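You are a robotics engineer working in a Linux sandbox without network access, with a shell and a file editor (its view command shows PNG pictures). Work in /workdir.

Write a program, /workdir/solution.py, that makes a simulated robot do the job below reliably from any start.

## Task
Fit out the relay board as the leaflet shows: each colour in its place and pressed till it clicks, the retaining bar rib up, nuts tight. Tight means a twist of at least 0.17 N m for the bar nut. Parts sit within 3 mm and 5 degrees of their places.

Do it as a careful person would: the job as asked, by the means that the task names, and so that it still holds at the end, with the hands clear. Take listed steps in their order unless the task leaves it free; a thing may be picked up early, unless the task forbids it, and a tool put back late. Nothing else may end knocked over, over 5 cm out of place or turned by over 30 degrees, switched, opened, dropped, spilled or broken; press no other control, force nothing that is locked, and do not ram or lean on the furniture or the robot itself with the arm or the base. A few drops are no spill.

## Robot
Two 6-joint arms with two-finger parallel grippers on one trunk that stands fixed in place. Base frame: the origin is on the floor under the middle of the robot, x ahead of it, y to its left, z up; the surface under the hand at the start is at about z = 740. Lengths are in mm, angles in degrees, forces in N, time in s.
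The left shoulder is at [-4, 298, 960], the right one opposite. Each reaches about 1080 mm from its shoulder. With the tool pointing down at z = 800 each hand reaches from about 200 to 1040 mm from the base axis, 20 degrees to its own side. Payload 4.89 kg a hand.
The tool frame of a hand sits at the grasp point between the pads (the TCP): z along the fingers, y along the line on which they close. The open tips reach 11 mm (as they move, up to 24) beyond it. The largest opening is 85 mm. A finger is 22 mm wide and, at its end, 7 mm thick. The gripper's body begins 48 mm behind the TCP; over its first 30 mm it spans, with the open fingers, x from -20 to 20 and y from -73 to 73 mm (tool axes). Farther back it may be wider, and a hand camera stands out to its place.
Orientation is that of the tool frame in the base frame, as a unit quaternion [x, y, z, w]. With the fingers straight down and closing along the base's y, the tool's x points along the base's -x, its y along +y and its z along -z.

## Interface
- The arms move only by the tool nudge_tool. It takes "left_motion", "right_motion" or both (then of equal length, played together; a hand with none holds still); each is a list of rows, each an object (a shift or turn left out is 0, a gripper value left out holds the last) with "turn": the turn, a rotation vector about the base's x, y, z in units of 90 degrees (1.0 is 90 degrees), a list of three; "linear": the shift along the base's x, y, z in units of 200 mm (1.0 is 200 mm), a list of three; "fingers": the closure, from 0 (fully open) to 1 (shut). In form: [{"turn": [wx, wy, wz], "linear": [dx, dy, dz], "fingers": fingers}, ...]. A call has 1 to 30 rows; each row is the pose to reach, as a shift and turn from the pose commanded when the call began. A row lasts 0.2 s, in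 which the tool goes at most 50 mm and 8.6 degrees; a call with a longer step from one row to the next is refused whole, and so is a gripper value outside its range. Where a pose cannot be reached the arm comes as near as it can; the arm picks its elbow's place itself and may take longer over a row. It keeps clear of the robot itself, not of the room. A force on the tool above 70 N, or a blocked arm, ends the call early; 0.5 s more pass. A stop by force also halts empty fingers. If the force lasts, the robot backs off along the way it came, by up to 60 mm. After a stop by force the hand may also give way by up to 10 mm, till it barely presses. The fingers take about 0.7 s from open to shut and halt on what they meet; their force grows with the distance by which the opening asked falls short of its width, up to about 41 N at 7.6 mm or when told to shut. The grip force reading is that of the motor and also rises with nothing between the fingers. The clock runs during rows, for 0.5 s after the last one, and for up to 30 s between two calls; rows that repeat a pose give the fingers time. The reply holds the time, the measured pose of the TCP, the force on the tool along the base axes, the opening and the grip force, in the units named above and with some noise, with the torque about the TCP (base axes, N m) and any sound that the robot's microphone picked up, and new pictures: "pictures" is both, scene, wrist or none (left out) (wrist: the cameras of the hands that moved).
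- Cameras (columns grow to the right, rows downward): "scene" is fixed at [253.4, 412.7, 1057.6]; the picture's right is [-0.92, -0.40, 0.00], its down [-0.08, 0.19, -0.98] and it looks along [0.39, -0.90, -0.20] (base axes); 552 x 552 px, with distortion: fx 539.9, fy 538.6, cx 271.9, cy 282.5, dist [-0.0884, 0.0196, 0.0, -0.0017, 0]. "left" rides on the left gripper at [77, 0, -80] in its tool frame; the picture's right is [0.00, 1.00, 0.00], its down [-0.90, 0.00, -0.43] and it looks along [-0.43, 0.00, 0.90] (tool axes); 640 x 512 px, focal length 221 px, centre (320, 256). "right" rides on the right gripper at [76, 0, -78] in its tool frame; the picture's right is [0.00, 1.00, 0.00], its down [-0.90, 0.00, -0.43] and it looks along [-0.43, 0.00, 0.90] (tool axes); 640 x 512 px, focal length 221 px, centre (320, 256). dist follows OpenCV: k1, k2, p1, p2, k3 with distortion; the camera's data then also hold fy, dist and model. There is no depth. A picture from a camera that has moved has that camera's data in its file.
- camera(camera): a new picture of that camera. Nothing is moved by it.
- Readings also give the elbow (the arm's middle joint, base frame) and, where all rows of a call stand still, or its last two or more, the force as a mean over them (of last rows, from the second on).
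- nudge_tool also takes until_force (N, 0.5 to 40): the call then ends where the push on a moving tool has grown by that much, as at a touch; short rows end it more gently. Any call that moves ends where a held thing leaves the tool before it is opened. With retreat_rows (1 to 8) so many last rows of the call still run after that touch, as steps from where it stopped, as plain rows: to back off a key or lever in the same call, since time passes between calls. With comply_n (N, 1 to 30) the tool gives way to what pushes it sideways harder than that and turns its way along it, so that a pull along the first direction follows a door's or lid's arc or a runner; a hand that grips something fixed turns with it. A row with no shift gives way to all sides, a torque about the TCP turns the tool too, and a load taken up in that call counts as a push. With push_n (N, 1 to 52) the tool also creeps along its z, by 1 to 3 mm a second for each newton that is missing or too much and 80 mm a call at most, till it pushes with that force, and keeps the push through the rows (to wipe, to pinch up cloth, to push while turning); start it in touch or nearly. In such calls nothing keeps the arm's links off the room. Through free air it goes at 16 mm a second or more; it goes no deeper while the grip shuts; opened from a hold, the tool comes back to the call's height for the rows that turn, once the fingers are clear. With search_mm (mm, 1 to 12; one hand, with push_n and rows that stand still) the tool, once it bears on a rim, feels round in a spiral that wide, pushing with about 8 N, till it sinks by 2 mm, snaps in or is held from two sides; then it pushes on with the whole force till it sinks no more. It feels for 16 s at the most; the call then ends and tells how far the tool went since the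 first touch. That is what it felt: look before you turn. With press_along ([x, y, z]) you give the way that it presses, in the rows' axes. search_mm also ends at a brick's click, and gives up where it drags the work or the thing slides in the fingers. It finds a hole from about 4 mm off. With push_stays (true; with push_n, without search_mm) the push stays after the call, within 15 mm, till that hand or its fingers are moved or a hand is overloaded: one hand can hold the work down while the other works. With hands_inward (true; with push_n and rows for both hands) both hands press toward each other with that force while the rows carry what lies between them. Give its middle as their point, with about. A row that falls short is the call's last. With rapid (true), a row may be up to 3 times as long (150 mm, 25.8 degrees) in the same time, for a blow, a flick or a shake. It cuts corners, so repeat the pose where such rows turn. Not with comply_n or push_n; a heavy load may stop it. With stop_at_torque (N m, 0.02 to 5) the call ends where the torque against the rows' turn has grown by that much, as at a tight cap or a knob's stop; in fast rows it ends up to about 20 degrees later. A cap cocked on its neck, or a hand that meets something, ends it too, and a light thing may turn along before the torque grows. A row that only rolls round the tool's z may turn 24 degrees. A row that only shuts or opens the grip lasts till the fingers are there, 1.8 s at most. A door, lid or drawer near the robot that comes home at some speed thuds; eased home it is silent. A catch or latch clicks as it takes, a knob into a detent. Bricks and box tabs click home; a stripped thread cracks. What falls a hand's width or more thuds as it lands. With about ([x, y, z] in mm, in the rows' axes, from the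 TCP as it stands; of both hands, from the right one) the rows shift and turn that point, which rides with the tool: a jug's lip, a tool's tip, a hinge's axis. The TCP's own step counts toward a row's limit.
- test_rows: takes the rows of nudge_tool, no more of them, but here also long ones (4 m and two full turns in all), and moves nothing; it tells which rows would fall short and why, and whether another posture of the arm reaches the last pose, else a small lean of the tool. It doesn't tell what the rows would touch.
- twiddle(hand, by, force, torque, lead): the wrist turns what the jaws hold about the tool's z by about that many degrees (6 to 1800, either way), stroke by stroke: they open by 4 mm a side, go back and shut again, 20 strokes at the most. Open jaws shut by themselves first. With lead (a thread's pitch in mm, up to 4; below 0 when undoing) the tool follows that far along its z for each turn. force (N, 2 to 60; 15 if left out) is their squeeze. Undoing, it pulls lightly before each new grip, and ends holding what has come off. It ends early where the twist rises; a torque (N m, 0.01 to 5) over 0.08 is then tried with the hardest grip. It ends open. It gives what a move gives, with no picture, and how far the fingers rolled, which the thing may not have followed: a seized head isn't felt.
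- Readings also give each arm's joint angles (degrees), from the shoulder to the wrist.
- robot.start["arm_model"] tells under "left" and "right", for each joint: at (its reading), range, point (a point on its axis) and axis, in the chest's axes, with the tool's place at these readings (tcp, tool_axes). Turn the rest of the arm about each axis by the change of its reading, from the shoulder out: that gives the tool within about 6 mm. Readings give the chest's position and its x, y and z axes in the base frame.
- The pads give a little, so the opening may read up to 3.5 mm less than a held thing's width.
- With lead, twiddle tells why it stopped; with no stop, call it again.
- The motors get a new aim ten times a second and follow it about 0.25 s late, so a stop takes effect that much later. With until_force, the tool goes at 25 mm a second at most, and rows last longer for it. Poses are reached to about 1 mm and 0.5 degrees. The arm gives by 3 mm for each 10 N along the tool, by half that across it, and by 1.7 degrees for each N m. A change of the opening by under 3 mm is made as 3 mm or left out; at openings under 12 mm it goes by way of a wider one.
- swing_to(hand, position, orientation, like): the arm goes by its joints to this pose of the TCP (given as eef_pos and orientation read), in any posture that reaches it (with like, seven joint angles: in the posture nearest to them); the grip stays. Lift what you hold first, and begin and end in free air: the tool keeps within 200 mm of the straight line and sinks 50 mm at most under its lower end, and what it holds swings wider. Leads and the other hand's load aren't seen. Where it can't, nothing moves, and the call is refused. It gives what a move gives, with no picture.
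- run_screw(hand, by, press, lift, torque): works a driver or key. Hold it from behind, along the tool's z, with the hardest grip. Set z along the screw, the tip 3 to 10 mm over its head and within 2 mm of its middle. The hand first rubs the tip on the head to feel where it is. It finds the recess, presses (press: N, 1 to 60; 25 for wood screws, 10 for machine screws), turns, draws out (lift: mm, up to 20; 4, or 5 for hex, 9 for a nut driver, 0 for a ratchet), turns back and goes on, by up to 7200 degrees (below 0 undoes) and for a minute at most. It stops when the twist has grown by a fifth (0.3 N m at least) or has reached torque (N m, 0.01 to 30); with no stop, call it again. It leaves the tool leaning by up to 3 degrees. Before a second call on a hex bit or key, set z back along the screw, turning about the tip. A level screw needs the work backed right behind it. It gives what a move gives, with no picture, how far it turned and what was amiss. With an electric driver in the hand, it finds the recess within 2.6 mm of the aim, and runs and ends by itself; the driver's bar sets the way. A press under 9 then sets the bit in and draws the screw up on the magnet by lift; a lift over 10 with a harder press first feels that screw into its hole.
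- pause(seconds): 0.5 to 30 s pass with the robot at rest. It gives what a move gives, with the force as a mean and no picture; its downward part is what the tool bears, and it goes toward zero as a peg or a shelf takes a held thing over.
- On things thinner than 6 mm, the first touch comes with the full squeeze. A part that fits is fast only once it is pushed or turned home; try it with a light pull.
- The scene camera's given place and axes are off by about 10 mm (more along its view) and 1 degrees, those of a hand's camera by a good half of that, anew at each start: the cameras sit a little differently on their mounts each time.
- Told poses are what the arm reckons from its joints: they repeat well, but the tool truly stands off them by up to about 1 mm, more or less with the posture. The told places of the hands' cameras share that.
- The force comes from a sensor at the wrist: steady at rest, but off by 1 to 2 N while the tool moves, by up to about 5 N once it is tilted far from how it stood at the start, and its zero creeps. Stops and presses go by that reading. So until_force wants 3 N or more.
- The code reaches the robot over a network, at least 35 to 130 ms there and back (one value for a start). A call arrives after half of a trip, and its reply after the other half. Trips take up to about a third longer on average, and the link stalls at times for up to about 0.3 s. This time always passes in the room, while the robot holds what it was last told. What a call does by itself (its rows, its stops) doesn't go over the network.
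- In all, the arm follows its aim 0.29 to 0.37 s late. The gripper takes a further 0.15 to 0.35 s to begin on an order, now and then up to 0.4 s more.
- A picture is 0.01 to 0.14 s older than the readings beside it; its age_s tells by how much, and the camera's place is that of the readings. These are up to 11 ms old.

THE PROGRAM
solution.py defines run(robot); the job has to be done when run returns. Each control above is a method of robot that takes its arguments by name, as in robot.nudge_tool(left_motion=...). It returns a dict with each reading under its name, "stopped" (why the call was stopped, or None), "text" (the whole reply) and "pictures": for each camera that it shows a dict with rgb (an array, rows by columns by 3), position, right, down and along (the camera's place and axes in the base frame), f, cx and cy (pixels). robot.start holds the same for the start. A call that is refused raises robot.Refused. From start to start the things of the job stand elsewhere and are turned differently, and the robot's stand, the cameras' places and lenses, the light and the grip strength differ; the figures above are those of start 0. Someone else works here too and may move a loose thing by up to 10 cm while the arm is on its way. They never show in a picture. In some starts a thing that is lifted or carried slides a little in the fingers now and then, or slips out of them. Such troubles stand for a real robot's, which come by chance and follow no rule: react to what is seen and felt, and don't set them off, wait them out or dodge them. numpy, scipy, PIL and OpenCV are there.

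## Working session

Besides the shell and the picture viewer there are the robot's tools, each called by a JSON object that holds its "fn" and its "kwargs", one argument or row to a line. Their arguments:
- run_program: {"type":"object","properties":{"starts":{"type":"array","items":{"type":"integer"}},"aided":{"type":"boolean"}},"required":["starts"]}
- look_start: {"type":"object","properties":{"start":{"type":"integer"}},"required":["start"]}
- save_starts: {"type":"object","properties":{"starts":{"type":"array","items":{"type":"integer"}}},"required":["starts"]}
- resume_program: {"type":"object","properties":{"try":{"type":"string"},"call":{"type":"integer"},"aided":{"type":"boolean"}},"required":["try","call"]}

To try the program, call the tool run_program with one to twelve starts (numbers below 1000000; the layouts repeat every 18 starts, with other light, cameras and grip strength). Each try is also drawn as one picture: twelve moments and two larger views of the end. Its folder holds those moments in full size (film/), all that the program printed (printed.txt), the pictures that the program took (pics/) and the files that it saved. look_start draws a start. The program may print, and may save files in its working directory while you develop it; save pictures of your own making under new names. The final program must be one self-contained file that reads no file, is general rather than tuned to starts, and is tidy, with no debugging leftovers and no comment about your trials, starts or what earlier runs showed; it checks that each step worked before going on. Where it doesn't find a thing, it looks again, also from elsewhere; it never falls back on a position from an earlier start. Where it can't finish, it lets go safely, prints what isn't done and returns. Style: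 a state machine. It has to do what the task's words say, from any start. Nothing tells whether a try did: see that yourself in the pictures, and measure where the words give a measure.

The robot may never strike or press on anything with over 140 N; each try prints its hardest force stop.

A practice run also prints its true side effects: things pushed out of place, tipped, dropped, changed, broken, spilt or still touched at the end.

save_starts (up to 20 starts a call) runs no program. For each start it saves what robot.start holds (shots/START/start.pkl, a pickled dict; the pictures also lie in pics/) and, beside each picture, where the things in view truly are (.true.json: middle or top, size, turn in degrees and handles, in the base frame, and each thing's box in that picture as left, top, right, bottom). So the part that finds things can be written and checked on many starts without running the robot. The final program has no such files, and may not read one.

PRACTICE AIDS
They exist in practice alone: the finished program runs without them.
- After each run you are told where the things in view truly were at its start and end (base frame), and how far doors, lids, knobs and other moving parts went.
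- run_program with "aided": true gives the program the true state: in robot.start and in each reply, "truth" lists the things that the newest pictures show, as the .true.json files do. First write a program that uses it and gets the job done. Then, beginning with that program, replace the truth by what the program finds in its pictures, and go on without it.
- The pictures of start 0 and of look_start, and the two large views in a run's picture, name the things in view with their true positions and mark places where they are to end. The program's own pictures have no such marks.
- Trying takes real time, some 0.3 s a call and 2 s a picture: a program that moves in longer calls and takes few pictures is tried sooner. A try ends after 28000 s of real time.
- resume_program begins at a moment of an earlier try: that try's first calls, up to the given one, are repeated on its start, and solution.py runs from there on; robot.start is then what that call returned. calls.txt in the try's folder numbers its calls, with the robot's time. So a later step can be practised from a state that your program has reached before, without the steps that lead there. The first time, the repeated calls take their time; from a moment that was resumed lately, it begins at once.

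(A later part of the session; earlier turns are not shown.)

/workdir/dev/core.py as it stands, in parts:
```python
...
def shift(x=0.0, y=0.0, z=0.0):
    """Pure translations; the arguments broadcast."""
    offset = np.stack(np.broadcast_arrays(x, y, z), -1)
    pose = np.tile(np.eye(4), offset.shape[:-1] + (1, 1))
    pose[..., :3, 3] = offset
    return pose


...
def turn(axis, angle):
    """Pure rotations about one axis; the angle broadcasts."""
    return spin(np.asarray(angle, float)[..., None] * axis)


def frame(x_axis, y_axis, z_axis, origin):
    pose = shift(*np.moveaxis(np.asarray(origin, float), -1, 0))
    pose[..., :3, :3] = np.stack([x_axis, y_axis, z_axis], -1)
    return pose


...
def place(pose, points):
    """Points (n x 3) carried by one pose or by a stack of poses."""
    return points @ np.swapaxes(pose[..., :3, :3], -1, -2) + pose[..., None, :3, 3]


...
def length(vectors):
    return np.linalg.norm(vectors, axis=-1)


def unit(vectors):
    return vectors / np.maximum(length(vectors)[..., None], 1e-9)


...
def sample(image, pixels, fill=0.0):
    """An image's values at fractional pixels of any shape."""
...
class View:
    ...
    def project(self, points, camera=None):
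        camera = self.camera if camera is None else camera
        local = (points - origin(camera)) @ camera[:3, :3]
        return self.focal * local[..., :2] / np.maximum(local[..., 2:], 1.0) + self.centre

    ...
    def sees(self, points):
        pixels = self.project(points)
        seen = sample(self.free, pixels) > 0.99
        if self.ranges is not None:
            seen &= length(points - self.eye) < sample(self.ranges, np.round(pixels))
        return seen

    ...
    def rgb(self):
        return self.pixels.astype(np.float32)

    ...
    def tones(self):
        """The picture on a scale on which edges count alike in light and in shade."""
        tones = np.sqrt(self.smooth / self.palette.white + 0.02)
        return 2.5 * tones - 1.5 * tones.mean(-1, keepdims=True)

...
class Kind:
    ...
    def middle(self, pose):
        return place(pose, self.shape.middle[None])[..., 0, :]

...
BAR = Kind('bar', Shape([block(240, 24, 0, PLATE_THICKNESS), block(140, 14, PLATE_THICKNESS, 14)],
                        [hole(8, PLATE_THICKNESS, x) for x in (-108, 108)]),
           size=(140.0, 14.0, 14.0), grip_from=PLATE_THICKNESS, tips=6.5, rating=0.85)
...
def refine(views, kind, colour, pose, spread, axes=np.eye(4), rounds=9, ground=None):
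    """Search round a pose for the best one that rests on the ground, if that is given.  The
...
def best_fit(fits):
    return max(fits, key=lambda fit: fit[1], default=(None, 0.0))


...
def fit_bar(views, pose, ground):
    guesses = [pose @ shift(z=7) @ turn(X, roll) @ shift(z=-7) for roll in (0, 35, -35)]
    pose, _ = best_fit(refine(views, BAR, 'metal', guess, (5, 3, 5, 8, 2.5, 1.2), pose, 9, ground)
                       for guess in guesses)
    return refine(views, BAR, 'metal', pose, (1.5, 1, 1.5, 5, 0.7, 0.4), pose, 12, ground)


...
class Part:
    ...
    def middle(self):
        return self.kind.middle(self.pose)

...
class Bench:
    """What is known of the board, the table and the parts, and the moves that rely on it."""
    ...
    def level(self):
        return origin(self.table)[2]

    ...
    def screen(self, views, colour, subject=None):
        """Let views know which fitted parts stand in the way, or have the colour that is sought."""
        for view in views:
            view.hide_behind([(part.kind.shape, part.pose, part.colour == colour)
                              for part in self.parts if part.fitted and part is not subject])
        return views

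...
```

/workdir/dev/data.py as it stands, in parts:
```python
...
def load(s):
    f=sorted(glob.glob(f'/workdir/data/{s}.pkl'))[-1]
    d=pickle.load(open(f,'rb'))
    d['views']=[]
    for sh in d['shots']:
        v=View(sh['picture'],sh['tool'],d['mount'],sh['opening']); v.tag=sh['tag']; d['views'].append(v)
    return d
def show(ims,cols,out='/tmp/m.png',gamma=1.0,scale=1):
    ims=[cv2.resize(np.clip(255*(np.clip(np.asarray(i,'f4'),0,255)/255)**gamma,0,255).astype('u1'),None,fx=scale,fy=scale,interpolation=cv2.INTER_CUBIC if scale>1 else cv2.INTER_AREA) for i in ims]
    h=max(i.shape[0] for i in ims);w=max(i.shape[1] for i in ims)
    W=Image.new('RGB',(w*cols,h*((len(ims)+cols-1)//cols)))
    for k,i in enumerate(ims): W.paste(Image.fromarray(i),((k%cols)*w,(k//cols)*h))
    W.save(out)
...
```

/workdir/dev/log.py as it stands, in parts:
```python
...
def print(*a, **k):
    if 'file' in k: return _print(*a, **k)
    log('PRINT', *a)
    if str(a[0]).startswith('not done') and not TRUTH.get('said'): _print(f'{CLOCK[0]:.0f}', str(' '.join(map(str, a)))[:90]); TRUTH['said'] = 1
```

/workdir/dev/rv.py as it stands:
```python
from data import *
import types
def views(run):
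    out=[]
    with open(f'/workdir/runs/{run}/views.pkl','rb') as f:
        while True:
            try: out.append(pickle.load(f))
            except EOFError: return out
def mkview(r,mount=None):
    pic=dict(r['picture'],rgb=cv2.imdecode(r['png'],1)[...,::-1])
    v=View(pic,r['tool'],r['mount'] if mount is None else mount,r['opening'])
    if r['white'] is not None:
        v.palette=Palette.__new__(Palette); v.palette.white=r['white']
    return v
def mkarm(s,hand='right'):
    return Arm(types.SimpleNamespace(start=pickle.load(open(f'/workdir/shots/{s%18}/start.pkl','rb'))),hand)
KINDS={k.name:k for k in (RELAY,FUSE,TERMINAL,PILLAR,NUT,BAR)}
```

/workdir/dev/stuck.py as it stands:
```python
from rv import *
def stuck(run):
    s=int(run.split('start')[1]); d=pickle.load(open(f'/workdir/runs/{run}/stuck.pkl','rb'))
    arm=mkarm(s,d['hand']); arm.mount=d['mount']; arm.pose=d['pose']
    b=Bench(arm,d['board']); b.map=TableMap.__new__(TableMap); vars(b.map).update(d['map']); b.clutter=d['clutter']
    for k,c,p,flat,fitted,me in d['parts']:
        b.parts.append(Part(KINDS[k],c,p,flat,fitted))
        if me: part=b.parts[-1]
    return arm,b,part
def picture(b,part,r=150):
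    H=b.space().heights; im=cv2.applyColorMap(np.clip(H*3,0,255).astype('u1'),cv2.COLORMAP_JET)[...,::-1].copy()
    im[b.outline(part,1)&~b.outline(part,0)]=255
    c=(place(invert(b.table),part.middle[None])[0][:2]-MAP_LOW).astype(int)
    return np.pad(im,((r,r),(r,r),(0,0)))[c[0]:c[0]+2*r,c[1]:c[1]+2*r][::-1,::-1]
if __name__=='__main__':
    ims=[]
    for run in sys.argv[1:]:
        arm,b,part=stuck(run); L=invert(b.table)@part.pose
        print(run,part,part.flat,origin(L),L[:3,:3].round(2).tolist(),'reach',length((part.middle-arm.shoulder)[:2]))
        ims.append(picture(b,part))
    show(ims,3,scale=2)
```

{"fn": "run_program", "kwargs": {
  "starts": [224,256,257,258,259,260,261,262],
  "aided": true
}}

```text
start 224: the program ran to its end; ended at 1781 s after 469 calls; force stops 0; side effects: none; picture: runs/035_start224/film.png
truly, at the start (base frame, mm): retaining bar middle [532.0, -88.0, 747.0], turned 84.0 degrees; pillar middle [649.0, -556.0, 762.0], turned -30.0 degrees; pillar middle [449.0, -593.0, 762.0], turned 36.0 degrees; orange relay middle [431.0, -198.0, 750.0], turned -174.0 degrees; blue relay middle [460.0, 0.0, 750.0], turned -73.0 degrees; blue relay middle [655.0, -102.0, 750.0], turned -9.0 degrees; orange relay middle [733.0, -326.0, 750.0], turned 38.0 degrees; red fuse plug middle [530.0, -267.0, 746.0], turned -145.0 degrees; yellow fuse plug middle [663.0, -159.0, 746.0], turned 176.0 degrees; brown fuse plug middle [443.0, -454.0, 746.0], turned 156.0 degrees; green terminal block middle [529.0, -521.0, 748.0], turned -152.0 degrees; green terminal block middle [539.0, -378.0, 748.0], turned 177.0 degrees; grey terminal block middle [665.0, -464.0, 748.0], turned 135.0 degrees; green terminal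 block middle [520.0, -422.0, 748.0], turned 9.0 degrees; bar nut middle [465.0, -249.0, 748.0], turned 78.0 degrees; bar nut middle [769.0, -248.0, 748.0], turned -50.0 degrees
truly, at the end (base frame, mm): retaining bar middle [672.0, -310.0, 806.0], turned 90.0 degrees; pillar middle [672.0, -202.0, 776.0], turned 69.0 degrees; pillar middle [672.0, -418.0, 776.0], turned 76.0 degrees; orange relay middle [672.0, -238.0, 774.0], turned -90.0 degrees; blue relay middle [672.0, -334.0, 774.0], turned 90.0 degrees; blue relay middle [672.0, -286.0, 774.0], turned 90.0 degrees; orange relay middle [672.0, -382.0, 774.0], turned 90.0 degrees; red fuse plug middle [625.0, -255.0, 767.0], turned -89.0 degrees; yellow fuse plug middle [625.0, -310.0, 767.0], turned -90.0 degrees; brown fuse plug middle [625.0, -365.0, 767.0], turned -90.0 degrees; green terminal block middle [582.0, -388.0, 766.0], turned -90.0 degrees; green terminal block middle [582.0, -284.0, 766.0], turned -90.0 degrees; grey terminal block middle [582.0, -336.0, 766.0], turned -90.0 degrees; green terminal block middle [582.0, -232.0, 766.0], turned -90.0 degrees; bar nut middle [672.0, -418.0, 812.0], turned -131.0 degrees; bar nut middle [672.0, -202.0, 812.0], turned 4.0 degrees

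start 256: the program ran to its end; ended at 1816 s after 466 calls; force stops 0; side effects: none; picture: runs/035_start256/film.png
truly, at the start (base frame, mm): retaining bar middle [485.0, -310.0, 761.0], turned -90.0 degrees; pillar middle [431.0, -321.0, 762.0], turned -95.0 degrees; pillar middle [528.0, -494.0, 762.0], turned -88.0 degrees; orange relay middle [527.0, -395.0, 750.0], turned -168.0 degrees; blue relay middle [761.0, -174.0, 750.0], turned -92.0 degrees; blue relay middle [747.0, -108.0, 750.0], turned 19.0 degrees; orange relay middle [490.0, -84.0, 750.0], turned 43.0 degrees; red fuse plug middle [428.0, -510.0, 746.0], turned 106.0 degrees; yellow fuse plug middle [502.0, 9.0, 746.0], turned -14.0 degrees; brown fuse plug middle [512.0, -144.0, 746.0], turned -131.0 degrees; green terminal block middle [414.0, -281.0, 748.0], turned 18.0 degrees; green terminal block middle [696.0, -563.0, 748.0], turned -120.0 degrees; grey terminal block middle [775.0, -338.0, 748.0], turned 70.0 degrees; green terminal block middle [572.0, -640.0, 748.0], turned -109.0 degrees; bar nut middle [574.0, -536.0, 748.0], turned -94.0 degrees; bar nut middle [620.0, -625.0, 748.0], turned 35.0 degrees
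truly, at the end (base frame, mm): retaining bar middle [672.0, -310.0, 806.0], turned -90.0 degrees; pillar middle [672.0, -202.0, 776.0], turned -4.0 degrees; pillar middle [672.0, -418.0, 776.0], turned -65.0 degrees; orange relay middle [672.0, -382.0, 774.0], turned -90.0 degrees; blue relay middle [672.0, -286.0, 774.0], turned -90.0 degrees; blue relay middle [672.0, -334.0, 774.0], turned -90.0 degrees; orange relay middle [672.0, -238.0, 774.0], turned -90.0 degrees; red fuse plug middle [625.0, -255.0, 767.0], turned -90.0 degrees; yellow fuse plug middle [625.0, -310.0, 767.0], turned -90.0 degrees; brown fuse plug middle [625.0, -365.0, 767.0], turned -90.0 degrees; green terminal block middle [582.0, -232.0, 766.0], turned -89.0 degrees; green terminal block middle [582.0, -284.0, 766.0], turned -90.0 degrees; grey terminal block middle [582.0, -336.0, 766.0], turned -90.0 degrees; green terminal block middle [582.0, -388.0, 766.0], turned -90.0 degrees; bar nut middle [672.0, -202.0, 812.0], turned -11.0 degrees; bar nut middle [672.0, -418.0, 812.0], turned 13.0 degrees

start 257: the program ran to its end; ended at 1988 s after 517 calls; force stops 0; side effects: none; picture: runs/035_start257/film.png
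truly, at the start (base frame, mm): retaining bar middle [700.0, -293.0, 756.0], turned 100.0 degrees; pillar middle [690.0, -501.0, 762.0], turned -36.0 degrees; pillar middle [882.0, -521.0, 762.0], turned -169.0 degrees; orange relay middle [733.0, -133.0, 750.0], turned 46.0 degrees; blue relay middle [629.0, -203.0, 750.0], turned 118.0 degrees; blue relay middle [1030.0, -28.0, 750.0], turned -104.0 degrees; orange relay middle [785.0, -32.0, 750.0], turned 40.0 degrees; red fuse plug middle [874.0, -97.0, 746.0], turned -107.0 degrees; yellow fuse plug middle [654.0, -78.0, 746.0], turned -90.0 degrees; brown fuse plug middle [830.0, -159.0, 746.0], turned -19.0 degrees; green terminal block middle [750.0, -597.0, 748.0], turned 91.0 degrees; green terminal block middle [778.0, -665.0, 748.0], turned 61.0 degrees; grey terminal block middle [929.0, -574.0, 748.0], turned -21.0 degrees; green terminal block middle [921.0, -380.0, 748.0], turned -2.0 degrees; bar nut middle [674.0, -445.0, 748.0], turned 70.0 degrees; bar nut middle [703.0, -589.0, 748.0], turned -80.0 degrees
truly, at the end (base frame, mm): retaining bar middle [872.0, -309.0, 806.0], turned 90.0 degrees; pillar middle [872.0, -419.0, 776.0], turned -7.0 degrees; pillar middle [872.0, -202.0, 776.0], turned -65.0 degrees; orange relay middle [872.0, -238.0, 774.0], turned -90.0 degrees; blue relay middle [872.0, -286.0, 774.0], turned -90.0 degrees; blue relay middle [872.0, -334.0, 774.0], turned 90.0 degrees; orange relay middle [872.0, -382.0, 774.0], turned -90.0 degrees; red fuse plug middle [825.0, -255.0, 767.0], turned -90.0 degrees; yellow fuse plug middle [825.0, -310.0, 767.0], turned -90.0 degrees; brown fuse plug middle [825.0, -365.0, 767.0], turned -90.0 degrees; green terminal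 block middle [782.0, -284.0, 766.0], turned -90.0 degrees; green terminal block middle [782.0, -388.0, 766.0], turned -90.0 degrees; grey terminal block middle [782.0, -336.0, 766.0], turned -90.0 degrees; green terminal block middle [782.0, -232.0, 766.0], turned -90.0 degrees; bar nut middle [872.0, -202.0, 812.0], turned 136.0 degrees; bar nut middle [872.0, -418.0, 812.0], turned -59.0 degrees

start 258: the program ran to its end; ended at 2048 s after 593 calls; force stops 0; side effects: none; picture: runs/035_start258/film.png
truly, at the start (base frame, mm): retaining bar middle [513.0, -391.0, 753.0], turned -92.0 degrees; pillar middle [818.0, -235.0, 762.0], turned 48.0 degrees; pillar middle [727.0, -539.0, 762.0], turned 154.0 degrees; orange relay middle [504.0, -155.0, 750.0], turned -81.0 degrees; blue relay middle [786.0, -368.0, 750.0], turned -27.0 degrees; blue relay middle [551.0, -66.0, 750.0], turned 28.0 degrees; orange relay middle [745.0, -144.0, 750.0], turned -164.0 degrees; red fuse plug middle [659.0, -138.0, 746.0], turned 28.0 degrees; yellow fuse plug middle [742.0, -39.0, 746.0], turned 129.0 degrees; brown fuse plug middle [562.0, -136.0, 746.0], turned -54.0 degrees; green terminal block middle [790.0, -432.0, 748.0], turned -45.0 degrees; green terminal block middle [647.0, -612.0, 748.0], turned 170.0 degrees; grey terminal block middle [719.0, -579.0, 748.0], turned -84.0 degrees; green terminal block middle [580.0, -490.0, 748.0], turned 138.0 degrees; bar nut middle [821.0, -186.0, 748.0], turned -164.0 degrees; bar nut middle [583.0, -387.0, 748.0], turned -107.0 degrees
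truly, at the end (base frame, mm): retaining bar middle [678.0, -560.0, 747.0], turned -14.0 degrees; pillar middle [722.0, -202.0, 776.0], turned 115.0 degrees; pillar middle [721.0, -418.0, 776.0], turned -176.0 degrees; orange relay middle [722.0, -382.0, 774.0], turned -90.0 degrees; blue relay middle [722.0, -286.0, 774.0], turned 90.0 degrees; blue relay middle [722.0, -334.0, 774.0], turned -90.0 degrees; orange relay middle [722.0, -238.0, 774.0], turned 90.0 degrees; red fuse plug middle [675.0, -255.0, 767.0], turned -90.0 degrees; yellow fuse plug middle [675.0, -310.0, 767.0], turned -90.0 degrees; brown fuse plug middle [675.0, -365.0, 767.0], turned -90.0 degrees; green terminal block middle [632.0, -232.0, 766.0], turned -90.0 degrees; green terminal block middle [632.0, -388.0, 766.0], turned -90.0 degrees; grey terminal block middle [632.0, -336.0, 766.0], turned -90.0 degrees; green terminal block middle [632.0, -284.0, 766.0], turned 90.0 degrees; bar nut middle [821.0, -186.0, 748.0], turned -164.0 degrees; bar nut middle [583.0, -387.0, 748.0], turned -107.0 degrees
2048 not done: metal bar on the pillars

start 259: the program ran to its end; ended at 1868 s after 494 calls; force stops 0; side effects: none; picture: runs/035_start259/film.png
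truly, at the start (base frame, mm): retaining bar middle [554.0, -319.0, 755.0], turned 75.0 degrees; pillar middle [656.0, -487.0, 762.0], turned -71.0 degrees; pillar middle [782.0, -490.0, 762.0], turned 82.0 degrees; orange relay middle [844.0, -379.0, 750.0], turned -96.0 degrees; blue relay middle [857.0, -162.0, 750.0], turned -65.0 degrees; blue relay middle [681.0, -19.0, 750.0], turned 164.0 degrees; orange relay middle [616.0, -156.0, 750.0], turned 5.0 degrees; red fuse plug middle [568.0, -95.0, 746.0], turned 43.0 degrees; yellow fuse plug middle [805.0, -62.0, 746.0], turned 47.0 degrees; brown fuse plug middle [840.0, -241.0, 746.0], turned 134.0 degrees; green terminal block middle [724.0, -470.0, 748.0], turned -110.0 degrees; green terminal block middle [919.0, -593.0, 748.0], turned -48.0 degrees; grey terminal block middle [555.0, -478.0, 748.0], turned 172.0 degrees; green terminal block middle [826.0, -439.0, 748.0], turned 104.0 degrees; bar nut middle [821.0, -575.0, 748.0], turned -87.0 degrees; bar nut middle [756.0, -682.0, 748.0], turned -140.0 degrees
truly, at the end (base frame, mm): retaining bar middle [772.0, -309.0, 806.0], turned 90.0 degrees; pillar middle [772.0, -418.0, 776.0], turned -41.0 degrees; pillar middle [772.0, -202.0, 776.0], turned 171.0 degrees; orange relay middle [772.0, -238.0, 774.0], turned 90.0 degrees; blue relay middle [772.0, -334.0, 774.0], turned -90.0 degrees; blue relay middle [772.0, -286.0, 774.0], turned -90.0 degrees; orange relay middle [772.0, -382.0, 774.0], turned -90.0 degrees; red fuse plug middle [725.0, -255.0, 767.0], turned -91.0 degrees; yellow fuse plug middle [725.0, -310.0, 767.0], turned -90.0 degrees; brown fuse plug middle [725.0, -365.0, 767.0], turned -90.0 degrees; green terminal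 block middle [682.0, -232.0, 766.0], turned -90.0 degrees; green terminal block middle [682.0, -388.0, 766.0], turned -90.0 degrees; grey terminal block middle [682.0, -336.0, 766.0], turned -91.0 degrees; green terminal block middle [682.0, -284.0, 766.0], turned -90.0 degrees; bar nut middle [772.0, -202.0, 812.0], turned -10.0 degrees; bar nut middle [772.0, -418.0, 812.0], turned -68.0 degrees

start 260: the program ran to its end; ended at 1740 s after 457 calls; force stops 0; side effects: none; picture: runs/035_start260/film.png
truly, at the start (base frame, mm): retaining bar middle [532.0, -88.0, 747.0], turned 84.0 degrees; pillar middle [649.0, -555.0, 762.0], turned -30.0 degrees; pillar middle [450.0, -593.0, 762.0], turned 36.0 degrees; orange relay middle [431.0, -198.0, 750.0], turned -174.0 degrees; blue relay middle [460.0, 0.0, 750.0], turned -73.0 degrees; blue relay middle [655.0, -102.0, 750.0], turned -9.0 degrees; orange relay middle [733.0, -325.0, 750.0], turned 38.0 degrees; red fuse plug middle [530.0, -267.0, 746.0], turned -145.0 degrees; yellow fuse plug middle [663.0, -158.0, 746.0], turned 176.0 degrees; brown fuse plug middle [443.0, -454.0, 746.0], turned 156.0 degrees; green terminal block middle [529.0, -521.0, 748.0], turned -152.0 degrees; green terminal block middle [539.0, -377.0, 748.0], turned 177.0 degrees; grey terminal block middle [665.0, -464.0, 748.0], turned 135.0 degrees; green terminal block middle [520.0, -422.0, 748.0], turned 9.0 degrees; bar nut middle [465.0, -248.0, 748.0], turned 78.0 degrees; bar nut middle [769.0, -248.0, 748.0], turned -50.0 degrees
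truly, at the end (base frame, mm): retaining bar middle [672.0, -310.0, 806.0], turned 90.0 degrees; pillar middle [672.0, -202.0, 776.0], turned 74.0 degrees; pillar middle [672.0, -418.0, 776.0], turned 80.0 degrees; orange relay middle [672.0, -238.0, 774.0], turned -90.0 degrees; blue relay middle [672.0, -334.0, 774.0], turned 90.0 degrees; blue relay middle [672.0, -286.0, 774.0], turned 90.0 degrees; orange relay middle [672.0, -382.0, 774.0], turned 90.0 degrees; red fuse plug middle [625.0, -255.0, 767.0], turned -90.0 degrees; yellow fuse plug middle [625.0, -310.0, 767.0], turned -90.0 degrees; brown fuse plug middle [625.0, -365.0, 767.0], turned -90.0 degrees; green terminal block middle [582.0, -284.0, 766.0], turned -90.0 degrees; green terminal block middle [582.0, -232.0, 766.0], turned -90.0 degrees; grey terminal block middle [582.0, -336.0, 766.0], turned -90.0 degrees; green terminal block middle [582.0, -388.0, 766.0], turned 90.0 degrees; bar nut middle [672.0, -418.0, 812.0], turned 19.0 degrees; bar nut middle [672.0, -202.0, 812.0], turned 10.0 degrees

start 261: the program ran to its end; ended at 1802 s after 462 calls; force stops 0; side effects: none; picture: runs/035_start261/film.png
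truly, at the start (base frame, mm): retaining bar middle [598.0, -454.0, 753.0], turned -2.0 degrees; pillar middle [791.0, -601.0, 762.0], turned -160.0 degrees; pillar middle [763.0, -285.0, 762.0], turned 17.0 degrees; orange relay middle [855.0, -18.0, 750.0], turned 4.0 degrees; blue relay middle [670.0, -9.0, 750.0], turned 28.0 degrees; blue relay middle [703.0, -81.0, 750.0], turned 158.0 degrees; orange relay middle [528.0, -297.0, 750.0], turned -115.0 degrees; red fuse plug middle [575.0, -71.0, 746.0], turned -128.0 degrees; yellow fuse plug middle [576.0, 12.0, 746.0], turned 115.0 degrees; brown fuse plug middle [509.0, -8.0, 746.0], turned 72.0 degrees; green terminal block middle [638.0, -538.0, 748.0], turned -96.0 degrees; green terminal block middle [547.0, -687.0, 748.0], turned 70.0 degrees; grey terminal block middle [484.0, -116.0, 748.0], turned -36.0 degrees; green terminal block middle [474.0, -546.0, 748.0], turned -55.0 degrees; bar nut middle [747.0, -513.0, 748.0], turned 160.0 degrees; bar nut middle [757.0, -558.0, 748.0], turned 93.0 degrees
truly, at the end (base frame, mm): retaining bar middle [671.0, -311.0, 806.0], turned 90.0 degrees; pillar middle [672.0, -418.0, 776.0], turned -146.0 degrees; pillar middle [672.0, -202.0, 776.0], turned 92.0 degrees; orange relay middle [672.0, -238.0, 774.0], turned -90.0 degrees; blue relay middle [672.0, -334.0, 774.0], turned -90.0 degrees; blue relay middle [672.0, -286.0, 774.0], turned -90.0 degrees; orange relay middle [672.0, -382.0, 774.0], turned 90.0 degrees; red fuse plug middle [625.0, -255.0, 767.0], turned -90.0 degrees; yellow fuse plug middle [625.0, -310.0, 767.0], turned 90.0 degrees; brown fuse plug middle [625.0, -365.0, 767.0], turned -90.0 degrees; green terminal block middle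 [582.0, -232.0, 766.0], turned -90.0 degrees; green terminal block middle [582.0, -388.0, 766.0], turned -89.0 degrees; grey terminal block middle [582.0, -336.0, 766.0], turned -90.0 degrees; green terminal block middle [582.0, -284.0, 766.0], turned -90.0 degrees; bar nut middle [672.0, -202.0, 812.0], turned -128.0 degrees; bar nut middle [672.0, -418.0, 812.0], turned 51.0 degrees

start 262: the program ran to its end; ended at 1743 s after 460 calls; force stops 0; side effects: none; picture: runs/035_start262/film.png
truly, at the start (base frame, mm): retaining bar middle [585.0, -360.0, 761.0], turned -90.0 degrees; pillar middle [621.0, -249.0, 762.0], turned -108.0 degrees; pillar middle [757.0, -571.0, 762.0], turned -134.0 degrees; orange relay middle [905.0, -15.0, 750.0], turned -17.0 degrees; blue relay middle [662.0, -175.0, 750.0], turned 36.0 degrees; blue relay middle [776.0, -129.0, 750.0], turned -30.0 degrees; orange relay middle [833.0, -67.0, 750.0], turned -75.0 degrees; red fuse plug middle [852.0, -476.0, 746.0], turned -175.0 degrees; yellow fuse plug middle [550.0, -187.0, 746.0], turned 177.0 degrees; brown fuse plug middle [622.0, -115.0, 746.0], turned -56.0 degrees; green terminal block middle [613.0, -594.0, 748.0], turned -87.0 degrees; green terminal block middle [840.0, -575.0, 748.0], turned 69.0 degrees; grey terminal block middle [529.0, -397.0, 748.0], turned -76.0 degrees; green terminal block middle [539.0, -575.0, 748.0], turned 104.0 degrees; bar nut middle [894.0, -623.0, 748.0], turned -121.0 degrees; bar nut middle [605.0, -526.0, 748.0], turned -119.0 degrees
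truly, at the end (base frame, mm): retaining bar middle [773.0, -359.0, 806.0], turned -90.0 degrees; pillar middle [772.0, -251.0, 776.0], turned -27.0 degrees; pillar middle [772.0, -468.0, 776.0], turned -105.0 degrees; orange relay middle [772.0, -432.0, 774.0], turned 90.0 degrees; blue relay middle [772.0, -336.0, 774.0], turned 90.0 degrees; blue relay middle [772.0, -384.0, 774.0], turned -90.0 degrees; orange relay middle [772.0, -288.0, 774.0], turned -90.0 degrees; red fuse plug middle [725.0, -305.0, 767.0], turned -90.0 degrees; yellow fuse plug middle [725.0, -360.0, 767.0], turned -90.0 degrees; brown fuse plug middle [725.0, -415.0, 767.0], turned -90.0 degrees; green terminal block middle [682.0, -282.0, 766.0], turned -90.0 degrees; green terminal block middle [682.0, -334.0, 766.0], turned -90.0 degrees; grey terminal block middle [682.0, -386.0, 766.0], turned -90.0 degrees; green terminal block middle [682.0, -438.0, 766.0], turned -90.0 degrees; bar nut middle [772.0, -468.0, 812.0], turned -166.0 degrees; bar nut middle [772.0, -252.0, 812.0], turned -48.0 degrees
```

```bash
cd /workdir/runs; awk '/done: white pillar on the right/{f=1} f' 035_start258/log.txt | cut -c1-190 | head -60; for d in 035_start*; do echo $d $(grep -c RAISED $d/log.txt); grep RAISED $d/log.txt | grep -v 035_start258 | cut -c1-150 | head -4; done
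```

```text
 1226.6 PRINT done: white pillar on the right stud
 1226.6 tick_off [ 721.1 -419.3  849.6] op 24.8 [0.0s #401]
 1226.6 choose [ 721.1 -419.3  849.6] op 24.8 [0.0s #401]
 1243.9    fit_bar metal bar v57 1.07 at [-167.3  -80.2   13.3] z-row [-0.0, -0.67, 0.74] err [ 0.  -0.5  0.1]
 1243.9 study flat False [10.5s #404]
 1243.9 choose metal bar at [-167.  -80.   13.] up 0.7 w14 gap8 lean 42>5 to [  -0. -240.] up 1 [4.6s #404]
 1257.9    refine approach bar v60 1.11 shift [ 0.  -0.1 -0. ] turn [-0.1  0.  -0. ] err [ 0.1 -0.4  0.1]
 1257.9 approach [ 463.8 -342.3  810. ] op 30.8 [3.3s #405]
 1270.0 take [ 463.2 -342.   810.2] op 13.9 [0.1s #409]
 1274.2       . carry off [-0.1  0.4 48.1] turn 0.3 op 0.0 ['stopped in row 15 (right hand): the held thing left the tool; the commanded pose is now the measured one']
 1274.2 carry RAISED Trouble('a move was stopped: stopped in row 15 (right hand): the held thing left the tool; the comma call 410
 1274.2 PRINT carry: a move was stopped: stopped in row 15 (right hand): the held thing left the tool; the commanded pose is now the measured one
 1277.3 recover [ 639.3 -527.   849.6] op 0.0 [0.0s #412]
 1289.8    find_bar metal bar v61 1.11 at [  -2.6 -249.2   15.8] z-row [0.0, 0.04, 1.0] err [-0.4 -0.6  8.6]
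 1289.8 search [ 671.5 -535.9  928.7] op 84.8 [12.9s #415]
 1289.8 choose [ 671.5 -535.9  928.7] op 84.8 [0.0s #415]
 1311.4    fit_bar metal bar v64 1.14 at [  -2.4 -249.1   15.6] z-row [0.0, 0.05, 1.0] err [-0.2 -0.4  8.5]
 1311.4 study flat False [10.9s #418]
 1311.4 choose metal bar at [  -2. -249.   16.] up 1.0 w14 gap8 lean 3>0 FINAL [0.4s #418]
 1321.8    refine approach bar v67 1.13 shift [ 0.1  0.1 -0.2] turn [ 0.1 -0.1  0. ] err [-0.4 -0.5  8.3]
 1321.8 approach [ 677.7 -557.7  827.7] op 29.9 [3.4s #419]
 1333.7 take RAISED Trouble('the fingers shut to 0 mm, not on the metal bar') call 423
 1333.7 PRINT take: the fingers shut to 0 mm, not on the metal bar
 1337.8 recover [ 679.8 -556.   849.3] op 29.9 [0.0s #425]
 1348.8    find_bar metal bar v68 1.14 at [  -2.6 -249.3   15.6] z-row [0.0, 0.04, 1.0] err [-0.4 -0.6  8.4]
 1348.8 search [ 669.2 -545.8  929. ] op 85.2 [12.8s #428]
 1348.8 choose [ 669.2 -545.8  929. ] op 85.2 [0.0s #428]
 1370.7    fit_bar metal bar v71 1.13 at [  -2.5 -249.1   15.7] z-row [0.0, 0.04, 1.0] err [-0.3 -0.5  8.6]
 1370.7 study flat False [11.6s #431]
 1370.7 choose metal bar at [  -2. -249.   16.] up 1.0 w14 gap8 lean 2>0 FINAL [0.3s #431]
 1381.4    refine approach bar v74 1.12 shift [-0.1  0.2 -0.4] turn [-0.3  0.   0. ] err [-0.2 -0.7  8.2]
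 1381.4 approach [ 678.3 -558.4  827.6] op 29.9 [3.4s #432]
 1393.5 take RAISED Trouble('the fingers shut to 0 mm, not on the metal bar') call 436
 1393.5 PRINT take: the fingers shut to 0 mm, not on the metal bar
 1397.6 recover [ 678.5 -558.6  849.9] op 29.9 [0.0s #438]
 1408.5    find_bar metal bar v75 1.14 at [  -2.5 -249.1   16.1] z-row [0.01, 0.05, 1.0] err [-0.3 -0.5  9. ]
 1408.5 search [ 669.6 -546.1  928.8] op 85.2 [12.6s #441]
 1408.5 choose [ 669.6 -546.1  928.8] op 85.2 [0.0s #441]
 1429.8    fit_bar metal bar v78 1.14 at [  -2.4 -249.3   16. ] z-row [0.0, 0.04, 1.0] err [-0.3 -0.6  8.8]
 1429.8 study flat False [10.8s #444]
 1429.8 choose metal bar at [  -2. -249.   16.] up 1.0 w14 gap8 lean 3>0 FINAL [0.4s #444]
 1440.3    refine approach bar v81 1.13 shift [-0.1  0.1 -0.2] turn [-0.  -0.1 -0. ] err [-0.1 -0.7  8.7]
 1440.3 approach [ 678.2 -558.1  826.9] op 29.9 [3.4s #445]
 1452.3 take RAISED Trouble('the fingers shut to 0 mm, not on the metal bar') call 449
 1452.3 PRINT take: the fingers shut to 0 mm, not on the metal bar
 1456.4 recover [ 678.8 -556.8  850.7] op 29.9 [0.0s #451]
 1467.3    find_bar metal bar v82 1.14 at [  -2.5 -249.2   15.4] z-row [0.0, 0.05, 1.0] err [-0.3 -0.6  8.3]
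 1467.3 search [ 669.7 -545.1  929.2] op 84.8 [12.6s #454]
 1467.3 choose [ 669.7 -545.1  929.2] op 84.8 [0.0s #454]
 1488.6    fit_bar metal bar v85 1.14 at [  -2.4 -249.2   15.7] z-row [0.0, 0.05, 1.0] err [-0.2 -0.6  8.5]
 1488.6 study flat False [10.3s #457]
 1488.6 choose metal bar at [  -2. -249.   16.] up 1.0 w14 gap8 lean 3>0 FINAL [0.3s #457]
 1498.7    refine approach bar v88 1.13 shift [-0.1  0.1 -0.1] turn [ 0.  -0.1 -0. ] err [-0.2 -0.6  8.4]
 1498.7 approach [ 678.2 -556.8  827.6] op 29.6 [3.2s #458]
 1510.4 take RAISED Trouble('the fingers shut to 0 mm, not on the metal bar') call 462
 1510.4 PRINT take: the fingers shut to 0 mm, not on the metal bar
 1514.5 recover [ 679.4 -556.   850.6] op 29.9 [0.0s #464]
 1525.3    find_bar metal bar v89 1.13 at [  -2.5 -249.3   15.9] z-row [0.01, 0.02, 1.0] err [-0.3 -0.7  8.7]
 1525.3 search [ 669.7 -546.2  929.1] op 85.2 [11.0s #467]
 1525.3 choose [ 669.7 -546.2  929.1] op 85.2 [0.0s #467]
035_start224 1
  475.8 study RAISED Trouble('the red fuse is not where it seemed to be') call 144
035_start256 1
  284.4 make_room RAISED Trouble('there is no way to take the blue relay') call 67
035_start257 2
    0.0 find_board RAISED Trouble('the board is not plain to see yet') call 0
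 1692.7 take RAISED Trouble('the fingers shut to 0 mm, not on the black nut') call 480
035_start258 15
 1274.2 carry RAISED Trouble('a move was stopped: stopped in row 15 (right hand): the held thing left the tool; the comma call 410
 1333.7 take RAISED Trouble('the fingers shut to 0 mm, not on the metal bar') call 423
 1393.5 take RAISED Trouble('the fingers shut to 0 mm, not on the metal bar') call 436
 1452.3 take RAISED Trouble('the fingers shut to 0 mm, not on the metal bar') call 449
035_start259 0
035_start260 0
035_start261 0
035_start262 1
  310.2 study RAISED Trouble('the blue relay is not where it seemed to be') call 82
```

```bash
cd /workdir/dev; cat rebuild.py; cat > t34.py <<'E'
from rv import *
import json
for run in sorted(glob.glob('/workdir/runs/0[23]*_start*')):
    run=run.split('/')[-1]
    try: R=views(run)
    except Exception: continue
    seen={}
    for r in R:
        for t in r['truth'] or []:
            if t['name']=='retaining bar' and r['state']=='study' and r['part'] and r['part'][0]=='bar':
                seen.setdefault(round(t['tilt']/4)*4,[]).append(r['n'])
    if any(k>12 for k in seen): print(run,{k:v[:6:3] for k,v in seen.items()})
R=views('035_start258'); print([t for t in R[64]['truth'] if 'retain' in t['name']])
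show([mkview(R[n]).rgb[60:330,140:500] for n in (64,65,66,57,58,59)],3,scale=1.2)
E
./py t34.py
```

```text
from rv import *
from stuck import picture
def rebuild(run,upto,hook=None):
    R=views(run); s=int(run.split('start')[1])
    first=next(r for r in R if r['parts']); hand='right' if origin(first['board'])[1]<0 else 'left'
    arm=mkarm(s,hand); arm.mount=first['mount']; b=Bench(arm,first['board'])
    b.draw_map([mkview(r,arm.mount) for r in R if r['state'] in('confirm_board','calibrate_camera','map_table')])
    old=[]
    for r in R[first['n']:upto+1]:
        new=[Part(KINDS[k],c,p,flat,fitted) for k,c,p,flat,fitted,held in r['parts']]
        b.parts=old
        for p in old:
            if not p.fitted and not any(q.kind is p.kind and length(q.middle-p.middle)<6 for q in new) and r['state']!='search': b.pick_up(p)
        b.held=None; b.parts=old=new
        arm.pose=r['tool']; b.notice(mkview(r))
        if hook: hook(r,arm,b)
    part=r['part'] and min(b.parts,key=lambda p:length(p.middle-KINDS[r['part'][0]].middle(r['part'][2])))
    return arm,b,part,R
022_start186 {44: [70, 76]}
025_start209 {16: [17], 0: [60]}
026_start222 {44: [57], 0: [61]}
028_start239 {4: [134], 128: [141, 147], 180: [154, 161]}
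028_start240 {0: [154, 160], 176: [167, 174], 180: [188, 195]}
028_start245 {16: [17], 0: [104], 120: [133, 139]}
028_start247 {0: [149, 207], 28: [214]}
035_start258 {44: [57], 180: [64, 71]}
035_start261 {40: [58], 0: [62]}
[{'name': 'retaining bar', 'centre': [678.0, -560.0, 747.0], 'size': [240.0, 24.0, 14.0], 'yaw': -14.0, 'tilt': 180, 'foot_top_z': [740.0, 754.0]}]
```

View /tmp/m.png

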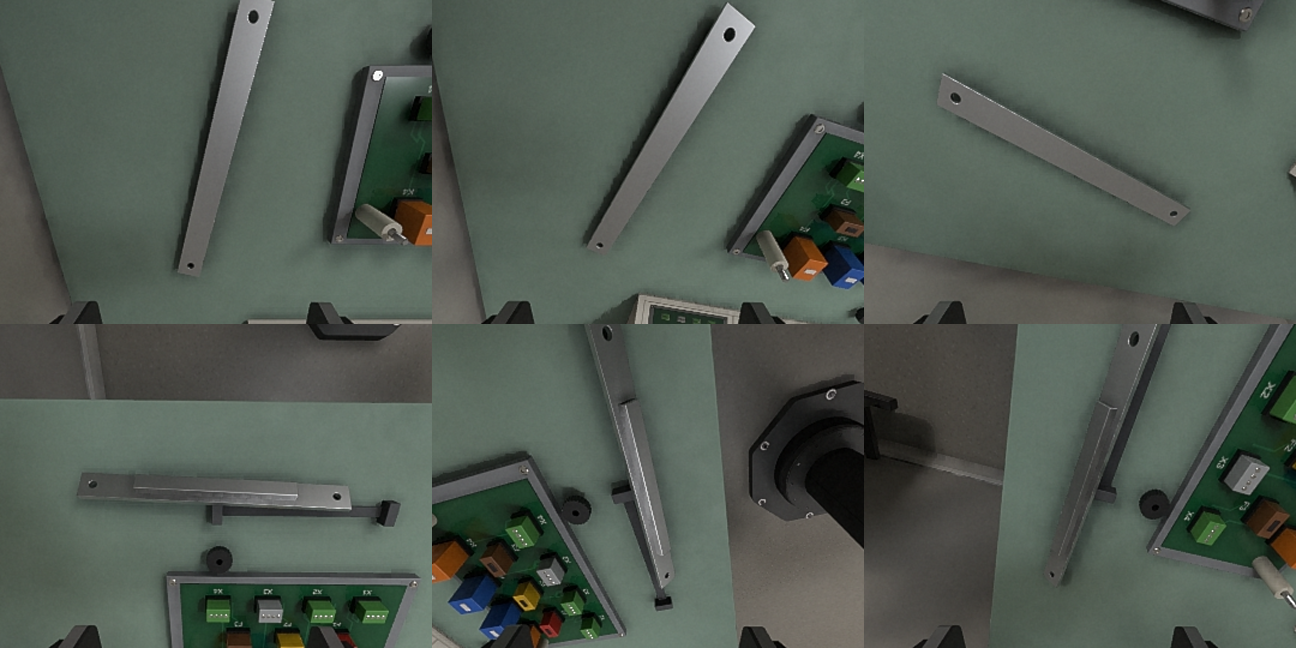

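```bash
cd /workdir/dev; cat > barset.py <<'E'
from rv import *
cases=[]
for run in sorted(glob.glob('/workdir/runs/0[23]*_start*')):
    run=run.split('/')[-1]
    try: R=views(run)
    except Exception: continue
    groups=[]
    for r in R:
        if r['state']=='study' and r['part'] and r['part'][0]=='bar':
            if groups and groups[-1][-1]['n']==r['n']-1 and len(groups[-1])<3: groups[-1].append(r)
            else: groups.append([r])
    last=None
    for g in groups:
        t=[t for r in g for t in r['truth'] or [] if t['name']=='retaining bar']
        if not t or (last and length(np.subtract(last,t[0]['centre']))<3): continue
        last=t[0]['centre']; cases.append((run,g,t[0]))
pickle.dump(cases,open('/workdir/data/bars.pkl','wb')); print(len(cases))
E
./py barset.py; cat > t35.py <<'E'
from rv import *
cases=pickle.load(open('/workdir/data/bars.pkl','rb'))
def ground_of(r):
    b=Bench(None,r['board']); b.map=types.SimpleNamespace(walls=(-435,5000))
    b.parts=[Part(KINDS[k],c,p,flat,fitted) for k,c,p,flat,fitted,held in r['parts']]
    return b,b.ground()
if __name__=='__main__':
  for run,g,t in cases[int(sys.argv[1])::2]:
    b,ground=ground_of(g[0]); vs=b.screen([mkview(r) for r in g],'metal'); pose=g[0]['part'][2]
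    ax=pose[:3,0]; level=frame(ax,unit(np.cross(Z,ax)),np.cross(ax,unit(np.cross(Z,ax))),BAR.middle(pose))
    out=[]
    for roll in (0,35,-35,119,-119,180):
        best=[]
        for dz in (0,-8) if roll==180 else (0,):
            p,r=refine(vs,BAR,'metal',shift(z=dz)@level@turn(X,roll)@shift(z=-7),(5,3,5,8,2.5,1.2),level,9,ground)
            best.append(refine(vs,BAR,'metal',p,(1.5,1,1.5,5,0.7,0.4),p,6,ground))
        p,r=best_fit(best)
        out.append(f'{np.degrees(np.arccos(p[2,2])):3.0f}:{r:.2f}')
    print(run[:3],run[9:],g[0]['n'],'tilt',t['tilt'],*out,flush=True)
E
(timeout 570 ./py t35.py 0 > /tmp/a.txt &) ; timeout 570 ./py t35.py 1 > /tmp/b.txt; sleep 3; cat /tmp/a.txt /tmp/b.txt | sort -k5,5n
```

```text
65
Still running in the background as job /tmp/bash_jobs.1000/c5295f14a928 (pid 23213).
```

```bash
sleep 20; cat /tmp/a.txt /tmp/b.txt | sort -k5,5n | sed 's/  */ /g'
```

```text
022 180 77 tilt 0 3:1.20 15:1.13 30:1.13 136:1.11 167:1.25 180:1.29
022 180 84 tilt 0 3:1.22 19:1.08 32:1.08 135:1.09 143:1.00 180:1.16
022 184 56 tilt 0 4:1.20 19:1.08 31:1.09 136:1.08 166:1.22 180:1.29
022 188 72 tilt 0 2:1.27 18:1.12 32:1.08 131:1.07 143:1.04 179:1.18
022 190 66 tilt 0 3:1.17 16:1.06 31:1.06 138:1.08 164:1.17 177:1.25
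025 199 78 tilt 0 1:1.16 1:1.16 0:1.16 120:0.79 119:0.74 169:0.85
025 200 104 tilt 0 2:1.22 12:1.17 32:1.12 142:1.16 166:1.26 179:1.32
025 201 59 tilt 0 2:1.22 19:1.07 29:1.05 131:1.03 142:1.00 180:1.14
025 204 103 tilt 0 52:0.39 16:1.00 57:0.38 91:0.48 102:0.44 123:0.49
025 207 96 tilt 0 2:0.90 0:0.92 2:0.91 110:0.67 123:0.65 176:0.71
025 209 60 tilt 0 1:1.26 1:1.26 3:1.26 122:0.92 132:0.91 179:0.93
025 210 58 tilt 0 6:1.27 16:1.16 34:1.13 143:1.18 166:1.30 179:1.36
026 213 19 tilt 0 1:1.27 4:1.27 29:1.11 136:1.15 159:1.17 179:1.22
026 213 78 tilt 0 1:1.20 0:1.19 1:1.20 108:0.88 125:0.80 179:0.89
026 214 17 tilt 0 1:1.25 1:1.25 1:1.25 122:0.88 136:0.96 174:1.00
026 214 88 tilt 0 0:1.23 0:1.23 0:1.23 121:0.83 115:0.85 180:0.91
026 215 65 tilt 0 0:1.13 0:1.13 0:1.13 119:0.77 117:0.75 165:0.87
026 216 57 tilt 0 2:1.16 20:1.01 29:1.01 139:1.03 152:1.00 179:1.22
026 222 61 tilt 0 0:1.18 3:1.17 13:1.01 122:0.83 144:0.83 168:0.92
026 229 86 tilt 0 3:1.22 9:1.18 31:1.09 137:1.10 168:1.24 179:1.30
027 211 62 tilt 0 6:1.29 18:1.15 30:1.15 136:1.14 162:1.17 180:1.36
027 212 70 tilt 0 3:1.25 21:1.10 30:1.10 135:1.10 144:1.04 180:1.18
027 218 81 tilt 0 2:1.23 13:1.16 32:1.11 139:1.15 169:1.29 179:1.33
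027 224 66 tilt 0 2:1.17 17:1.07 30:1.05 137:1.06 155:1.07 180:1.16
027 226 61 tilt 0 2:1.18 19:1.08 31:1.09 137:1.08 162:1.13 178:1.27
027 232 17 tilt 0 1:1.22 1:1.22 1:1.22 122:0.83 136:0.93 174:0.96
027 232 84 tilt 0 0:1.18 0:1.19 0:1.19 121:0.77 119:0.79 180:0.86
027 233 116 tilt 0 0:1.21 1:1.20 0:1.21 120:0.81 116:0.77 165:0.92
028 234 151 tilt 0 4:1.28 12:1.21 32:1.12 136:1.13 165:1.27 178:1.36
028 240 154 tilt 0 54:0.38 68:0.41 54:0.40 85:0.49 133:0.39 142:0.43
028 245 104 tilt 0 0:0.87 1:0.92 1:1.17 106:0.63 121:0.61 128:0.81
028 247 149 tilt 0 4:1.18 12:1.12 31:1.10 140:1.12 167:1.22 178:1.28
028 247 207 tilt 0 2:1.21 19:1.08 32:1.09 135:1.08 155:1.10 180:1.19
028 247 218 tilt 0 1:1.18 5:1.16 14:1.09 124:0.91 130:0.82 176:0.97
028 249 19 tilt 0 1:1.20 14:1.12 30:1.09 139:1.11 161:1.14 178:1.24
035 224 69 tilt 0 2:1.18 15:1.08 30:1.05 137:1.06 154:1.06 180:1.16
035 256 75 tilt 0 6:1.29 16:1.14 33:1.11 137:1.17 155:1.15 176:1.38
022 187 59 tilt 4 5:1.22 20:1.08 30:1.06 135:1.04 144:1.01 176:1.23
022 185 79 tilt 5 4:1.19 23:1.02 28:1.05 145:1.12 152:0.98 177:1.22
022 185 86 tilt 5 4:1.21 8:1.19 28:1.08 144:1.12 152:1.07 177:1.24
026 215 61 tilt 5 2:1.03 11:1.01 14:1.06 142:0.99 155:0.96 179:1.08
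027 221 100 tilt 5 4:1.20 21:1.05 29:1.07 143:1.12 153:1.07 178:1.23
027 233 112 tilt 5 4:1.24 10:1.19 27:1.16 143:1.16 154:1.11 179:1.24
028 239 134 tilt 5 4:1.23 27:1.02 31:1.07 141:1.11 152:1.09 177:1.25
035 257 62 tilt 5 4:1.26 4:1.26 30:1.09 138:1.09 153:1.11 177:1.27
025 199 17 tilt 7 6:1.16 6:1.16 16:1.08 139:1.00 114:0.70 157:0.97
025 209 17 tilt 17 12:1.17 19:1.15 50:0.88 109:0.83 139:0.98 173:1.12
028 245 17 tilt 17 12:1.14 15:1.12 51:0.86 109:0.80 140:0.98 174:1.11
028 247 214 tilt 28 15:1.27 29:1.03 28:1.30 148:1.33 121:0.83 172:1.34
022 186 70 tilt 44 15:0.99 27:0.93 40:1.06 136:1.04 109:0.69 171:0.97
026 222 57 tilt 44 16:0.98 27:0.92 39:1.04 137:1.05 116:0.73 169:0.96
035 258 57 tilt 44 15:1.00 27:0.93 41:1.08 137:1.07 112:0.72 168:0.98
028 245 133 tilt 119 14:0.66 55:0.64 52:0.61 98:0.79 119:0.88 178:0.60
028 245 156 tilt 119 28:0.51 2:0.52 59:0.59 117:0.67 119:0.75 179:0.50
028 239 141 tilt 129 53:0.45 39:0.49 53:0.20 88:0.59 99:0.50 100:0.51
028 240 167 tilt 178 8:1.13 13:1.11 31:1.08 158:1.34 171:1.33 177:1.37
028 240 188 tilt 179 7:1.14 13:1.11 30:1.09 159:1.35 167:1.26 180:1.38
028 239 154 tilt 180 1:1.15 13:1.11 29:1.04 146:1.06 117:0.77 180:1.33
028 240 195 tilt 180 8:1.17 12:1.16 29:1.16 155:1.37 171:1.37 178:1.43
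035 258 64 tilt 180 2:1.14 12:1.10 27:1.03 145:1.05 141:0.94 179:1.33
```

```bash
cd /workdir/dev; cat > t36.py <<'E'
from t35 import *
out=[]
for run,g,t in cases[int(sys.argv[1])::2]:
    b,ground=ground_of(g[0]); vs=b.screen([mkview(r) for r in g],'metal'); pose=g[0]['part'][2]
    p,r=fit_bar(vs,pose,ground); out.append((run,g[0]['n'],p,r))
pickle.dump(out,open(f'/tmp/barfit{sys.argv[1]}.pkl','wb'))
E
(timeout 570 ./py t36.py 0 &) ; timeout 570 ./py t36.py 1; sleep 15; cat > t37.py <<'E'
from t35 import *
fits={(a,b):(p,r) for k in (0,1) for a,b,p,r in pickle.load(open(f'/tmp/barfit{k}.pkl','rb'))}
def rough(v,p):
    x,y=np.meshgrid(np.arange(-60.0,61,3),np.arange(-8.0,8.1,1))
    pts=place(p,np.stack([x,y,0*x+5],-1))
    seen=v.sees(pts).all(0)
    if seen.sum()<8: return np.nan
    tone=sample(v.tones().mean(-1),v.project(pts))[:,seen]
    return np.median(abs(tone[2:-2]*2-tone[4:]-tone[:-4]).max(0)), abs(np.median(tone[2:-2]*2-tone[4:]-tone[:-4],1)).max()
rows=[]
for run,g,t in cases:
    b,ground=ground_of(g[0]); vs=b.screen([mkview(r) for r in g],'metal'); p,r=fits[run,g[0]['n']]
    ro=np.array([rough(v,p) for v in vs if rough(v,p) is not np.nan])
    rows.append((t['tilt'],f"{run[:3]} {run[9:]} {g[0]['n']} tilt {t['tilt']} fit {np.degrees(np.arccos(p[2,2])):.0f} {r:.2f} dz {BAR.middle(p)[2]-t['centre'][2]:.0f} rough {np.round(1000*ro[:,1]).astype(int)}",ro[:,1].max() if len(ro) else 0))
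rows.sort(key=lambda r:r[2])
for r in rows[:24]: print(r[1])
E
./py t37.py
```

```text
028 240 154 tilt 0 fit 109 0.48 dz 6 rough [0 1 0]
028 245 133 tilt 119 fit 97 0.91 dz 1 rough [0 1 1]
025 204 103 tilt 0 fit 117 0.43 dz 9 rough [0 1 1]
028 240 188 tilt 179 fit 9 1.14 dz 8 rough [2 2 1]
028 240 167 tilt 178 fit 9 1.12 dz 7 rough [2 2 1]
035 258 64 tilt 180 fit 3 1.14 dz 8 rough [2 2 3]
028 240 195 tilt 180 fit 9 1.17 dz 8 rough [2 1 4]
028 239 154 tilt 180 fit 2 1.15 dz 8 rough [2 2 4]
028 239 141 tilt 129 fit 92 0.65 dz -26 rough [7 1 1]
025 200 104 tilt 0 fit 6 1.21 dz -3 rough [67 85 87]
035 224 69 tilt 0 fit 2 1.17 dz 0 rough [94 78 80]
027 218 81 tilt 0 fit 4 1.23 dz -3 rough [ 63 101  88]
027 224 66 tilt 0 fit 2 1.18 dz 0 rough [ 82  79 104]
022 180 77 tilt 0 fit 6 1.20 dz -2 rough [ 99 110 103]
028 247 149 tilt 0 fit 7 1.19 dz -3 rough [112  96  74]
035 259 58 tilt 4 fit 5 1.15 dz -1 rough [ 66  95 114]
026 215 61 tilt 5 fit 4 1.04 dz -0 rough [115  68 100]
022 190 66 tilt 0 fit 4 1.16 dz -2 rough [124  66  80]
026 229 86 tilt 0 fit 6 1.21 dz -3 rough [125  95  84]
027 233 112 tilt 5 fit 4 1.24 dz -0 rough [138 145 127]
027 221 100 tilt 5 fit 4 1.20 dz -0 rough [147 144  75]
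022 180 84 tilt 0 fit 4 1.22 dz 1 rough [147 119 106]
025 201 59 tilt 0 fit 2 1.23 dz 1 rough [149  86 142]
022 184 56 tilt 0 fit 7 1.21 dz -3 rough [151 125  95]
```

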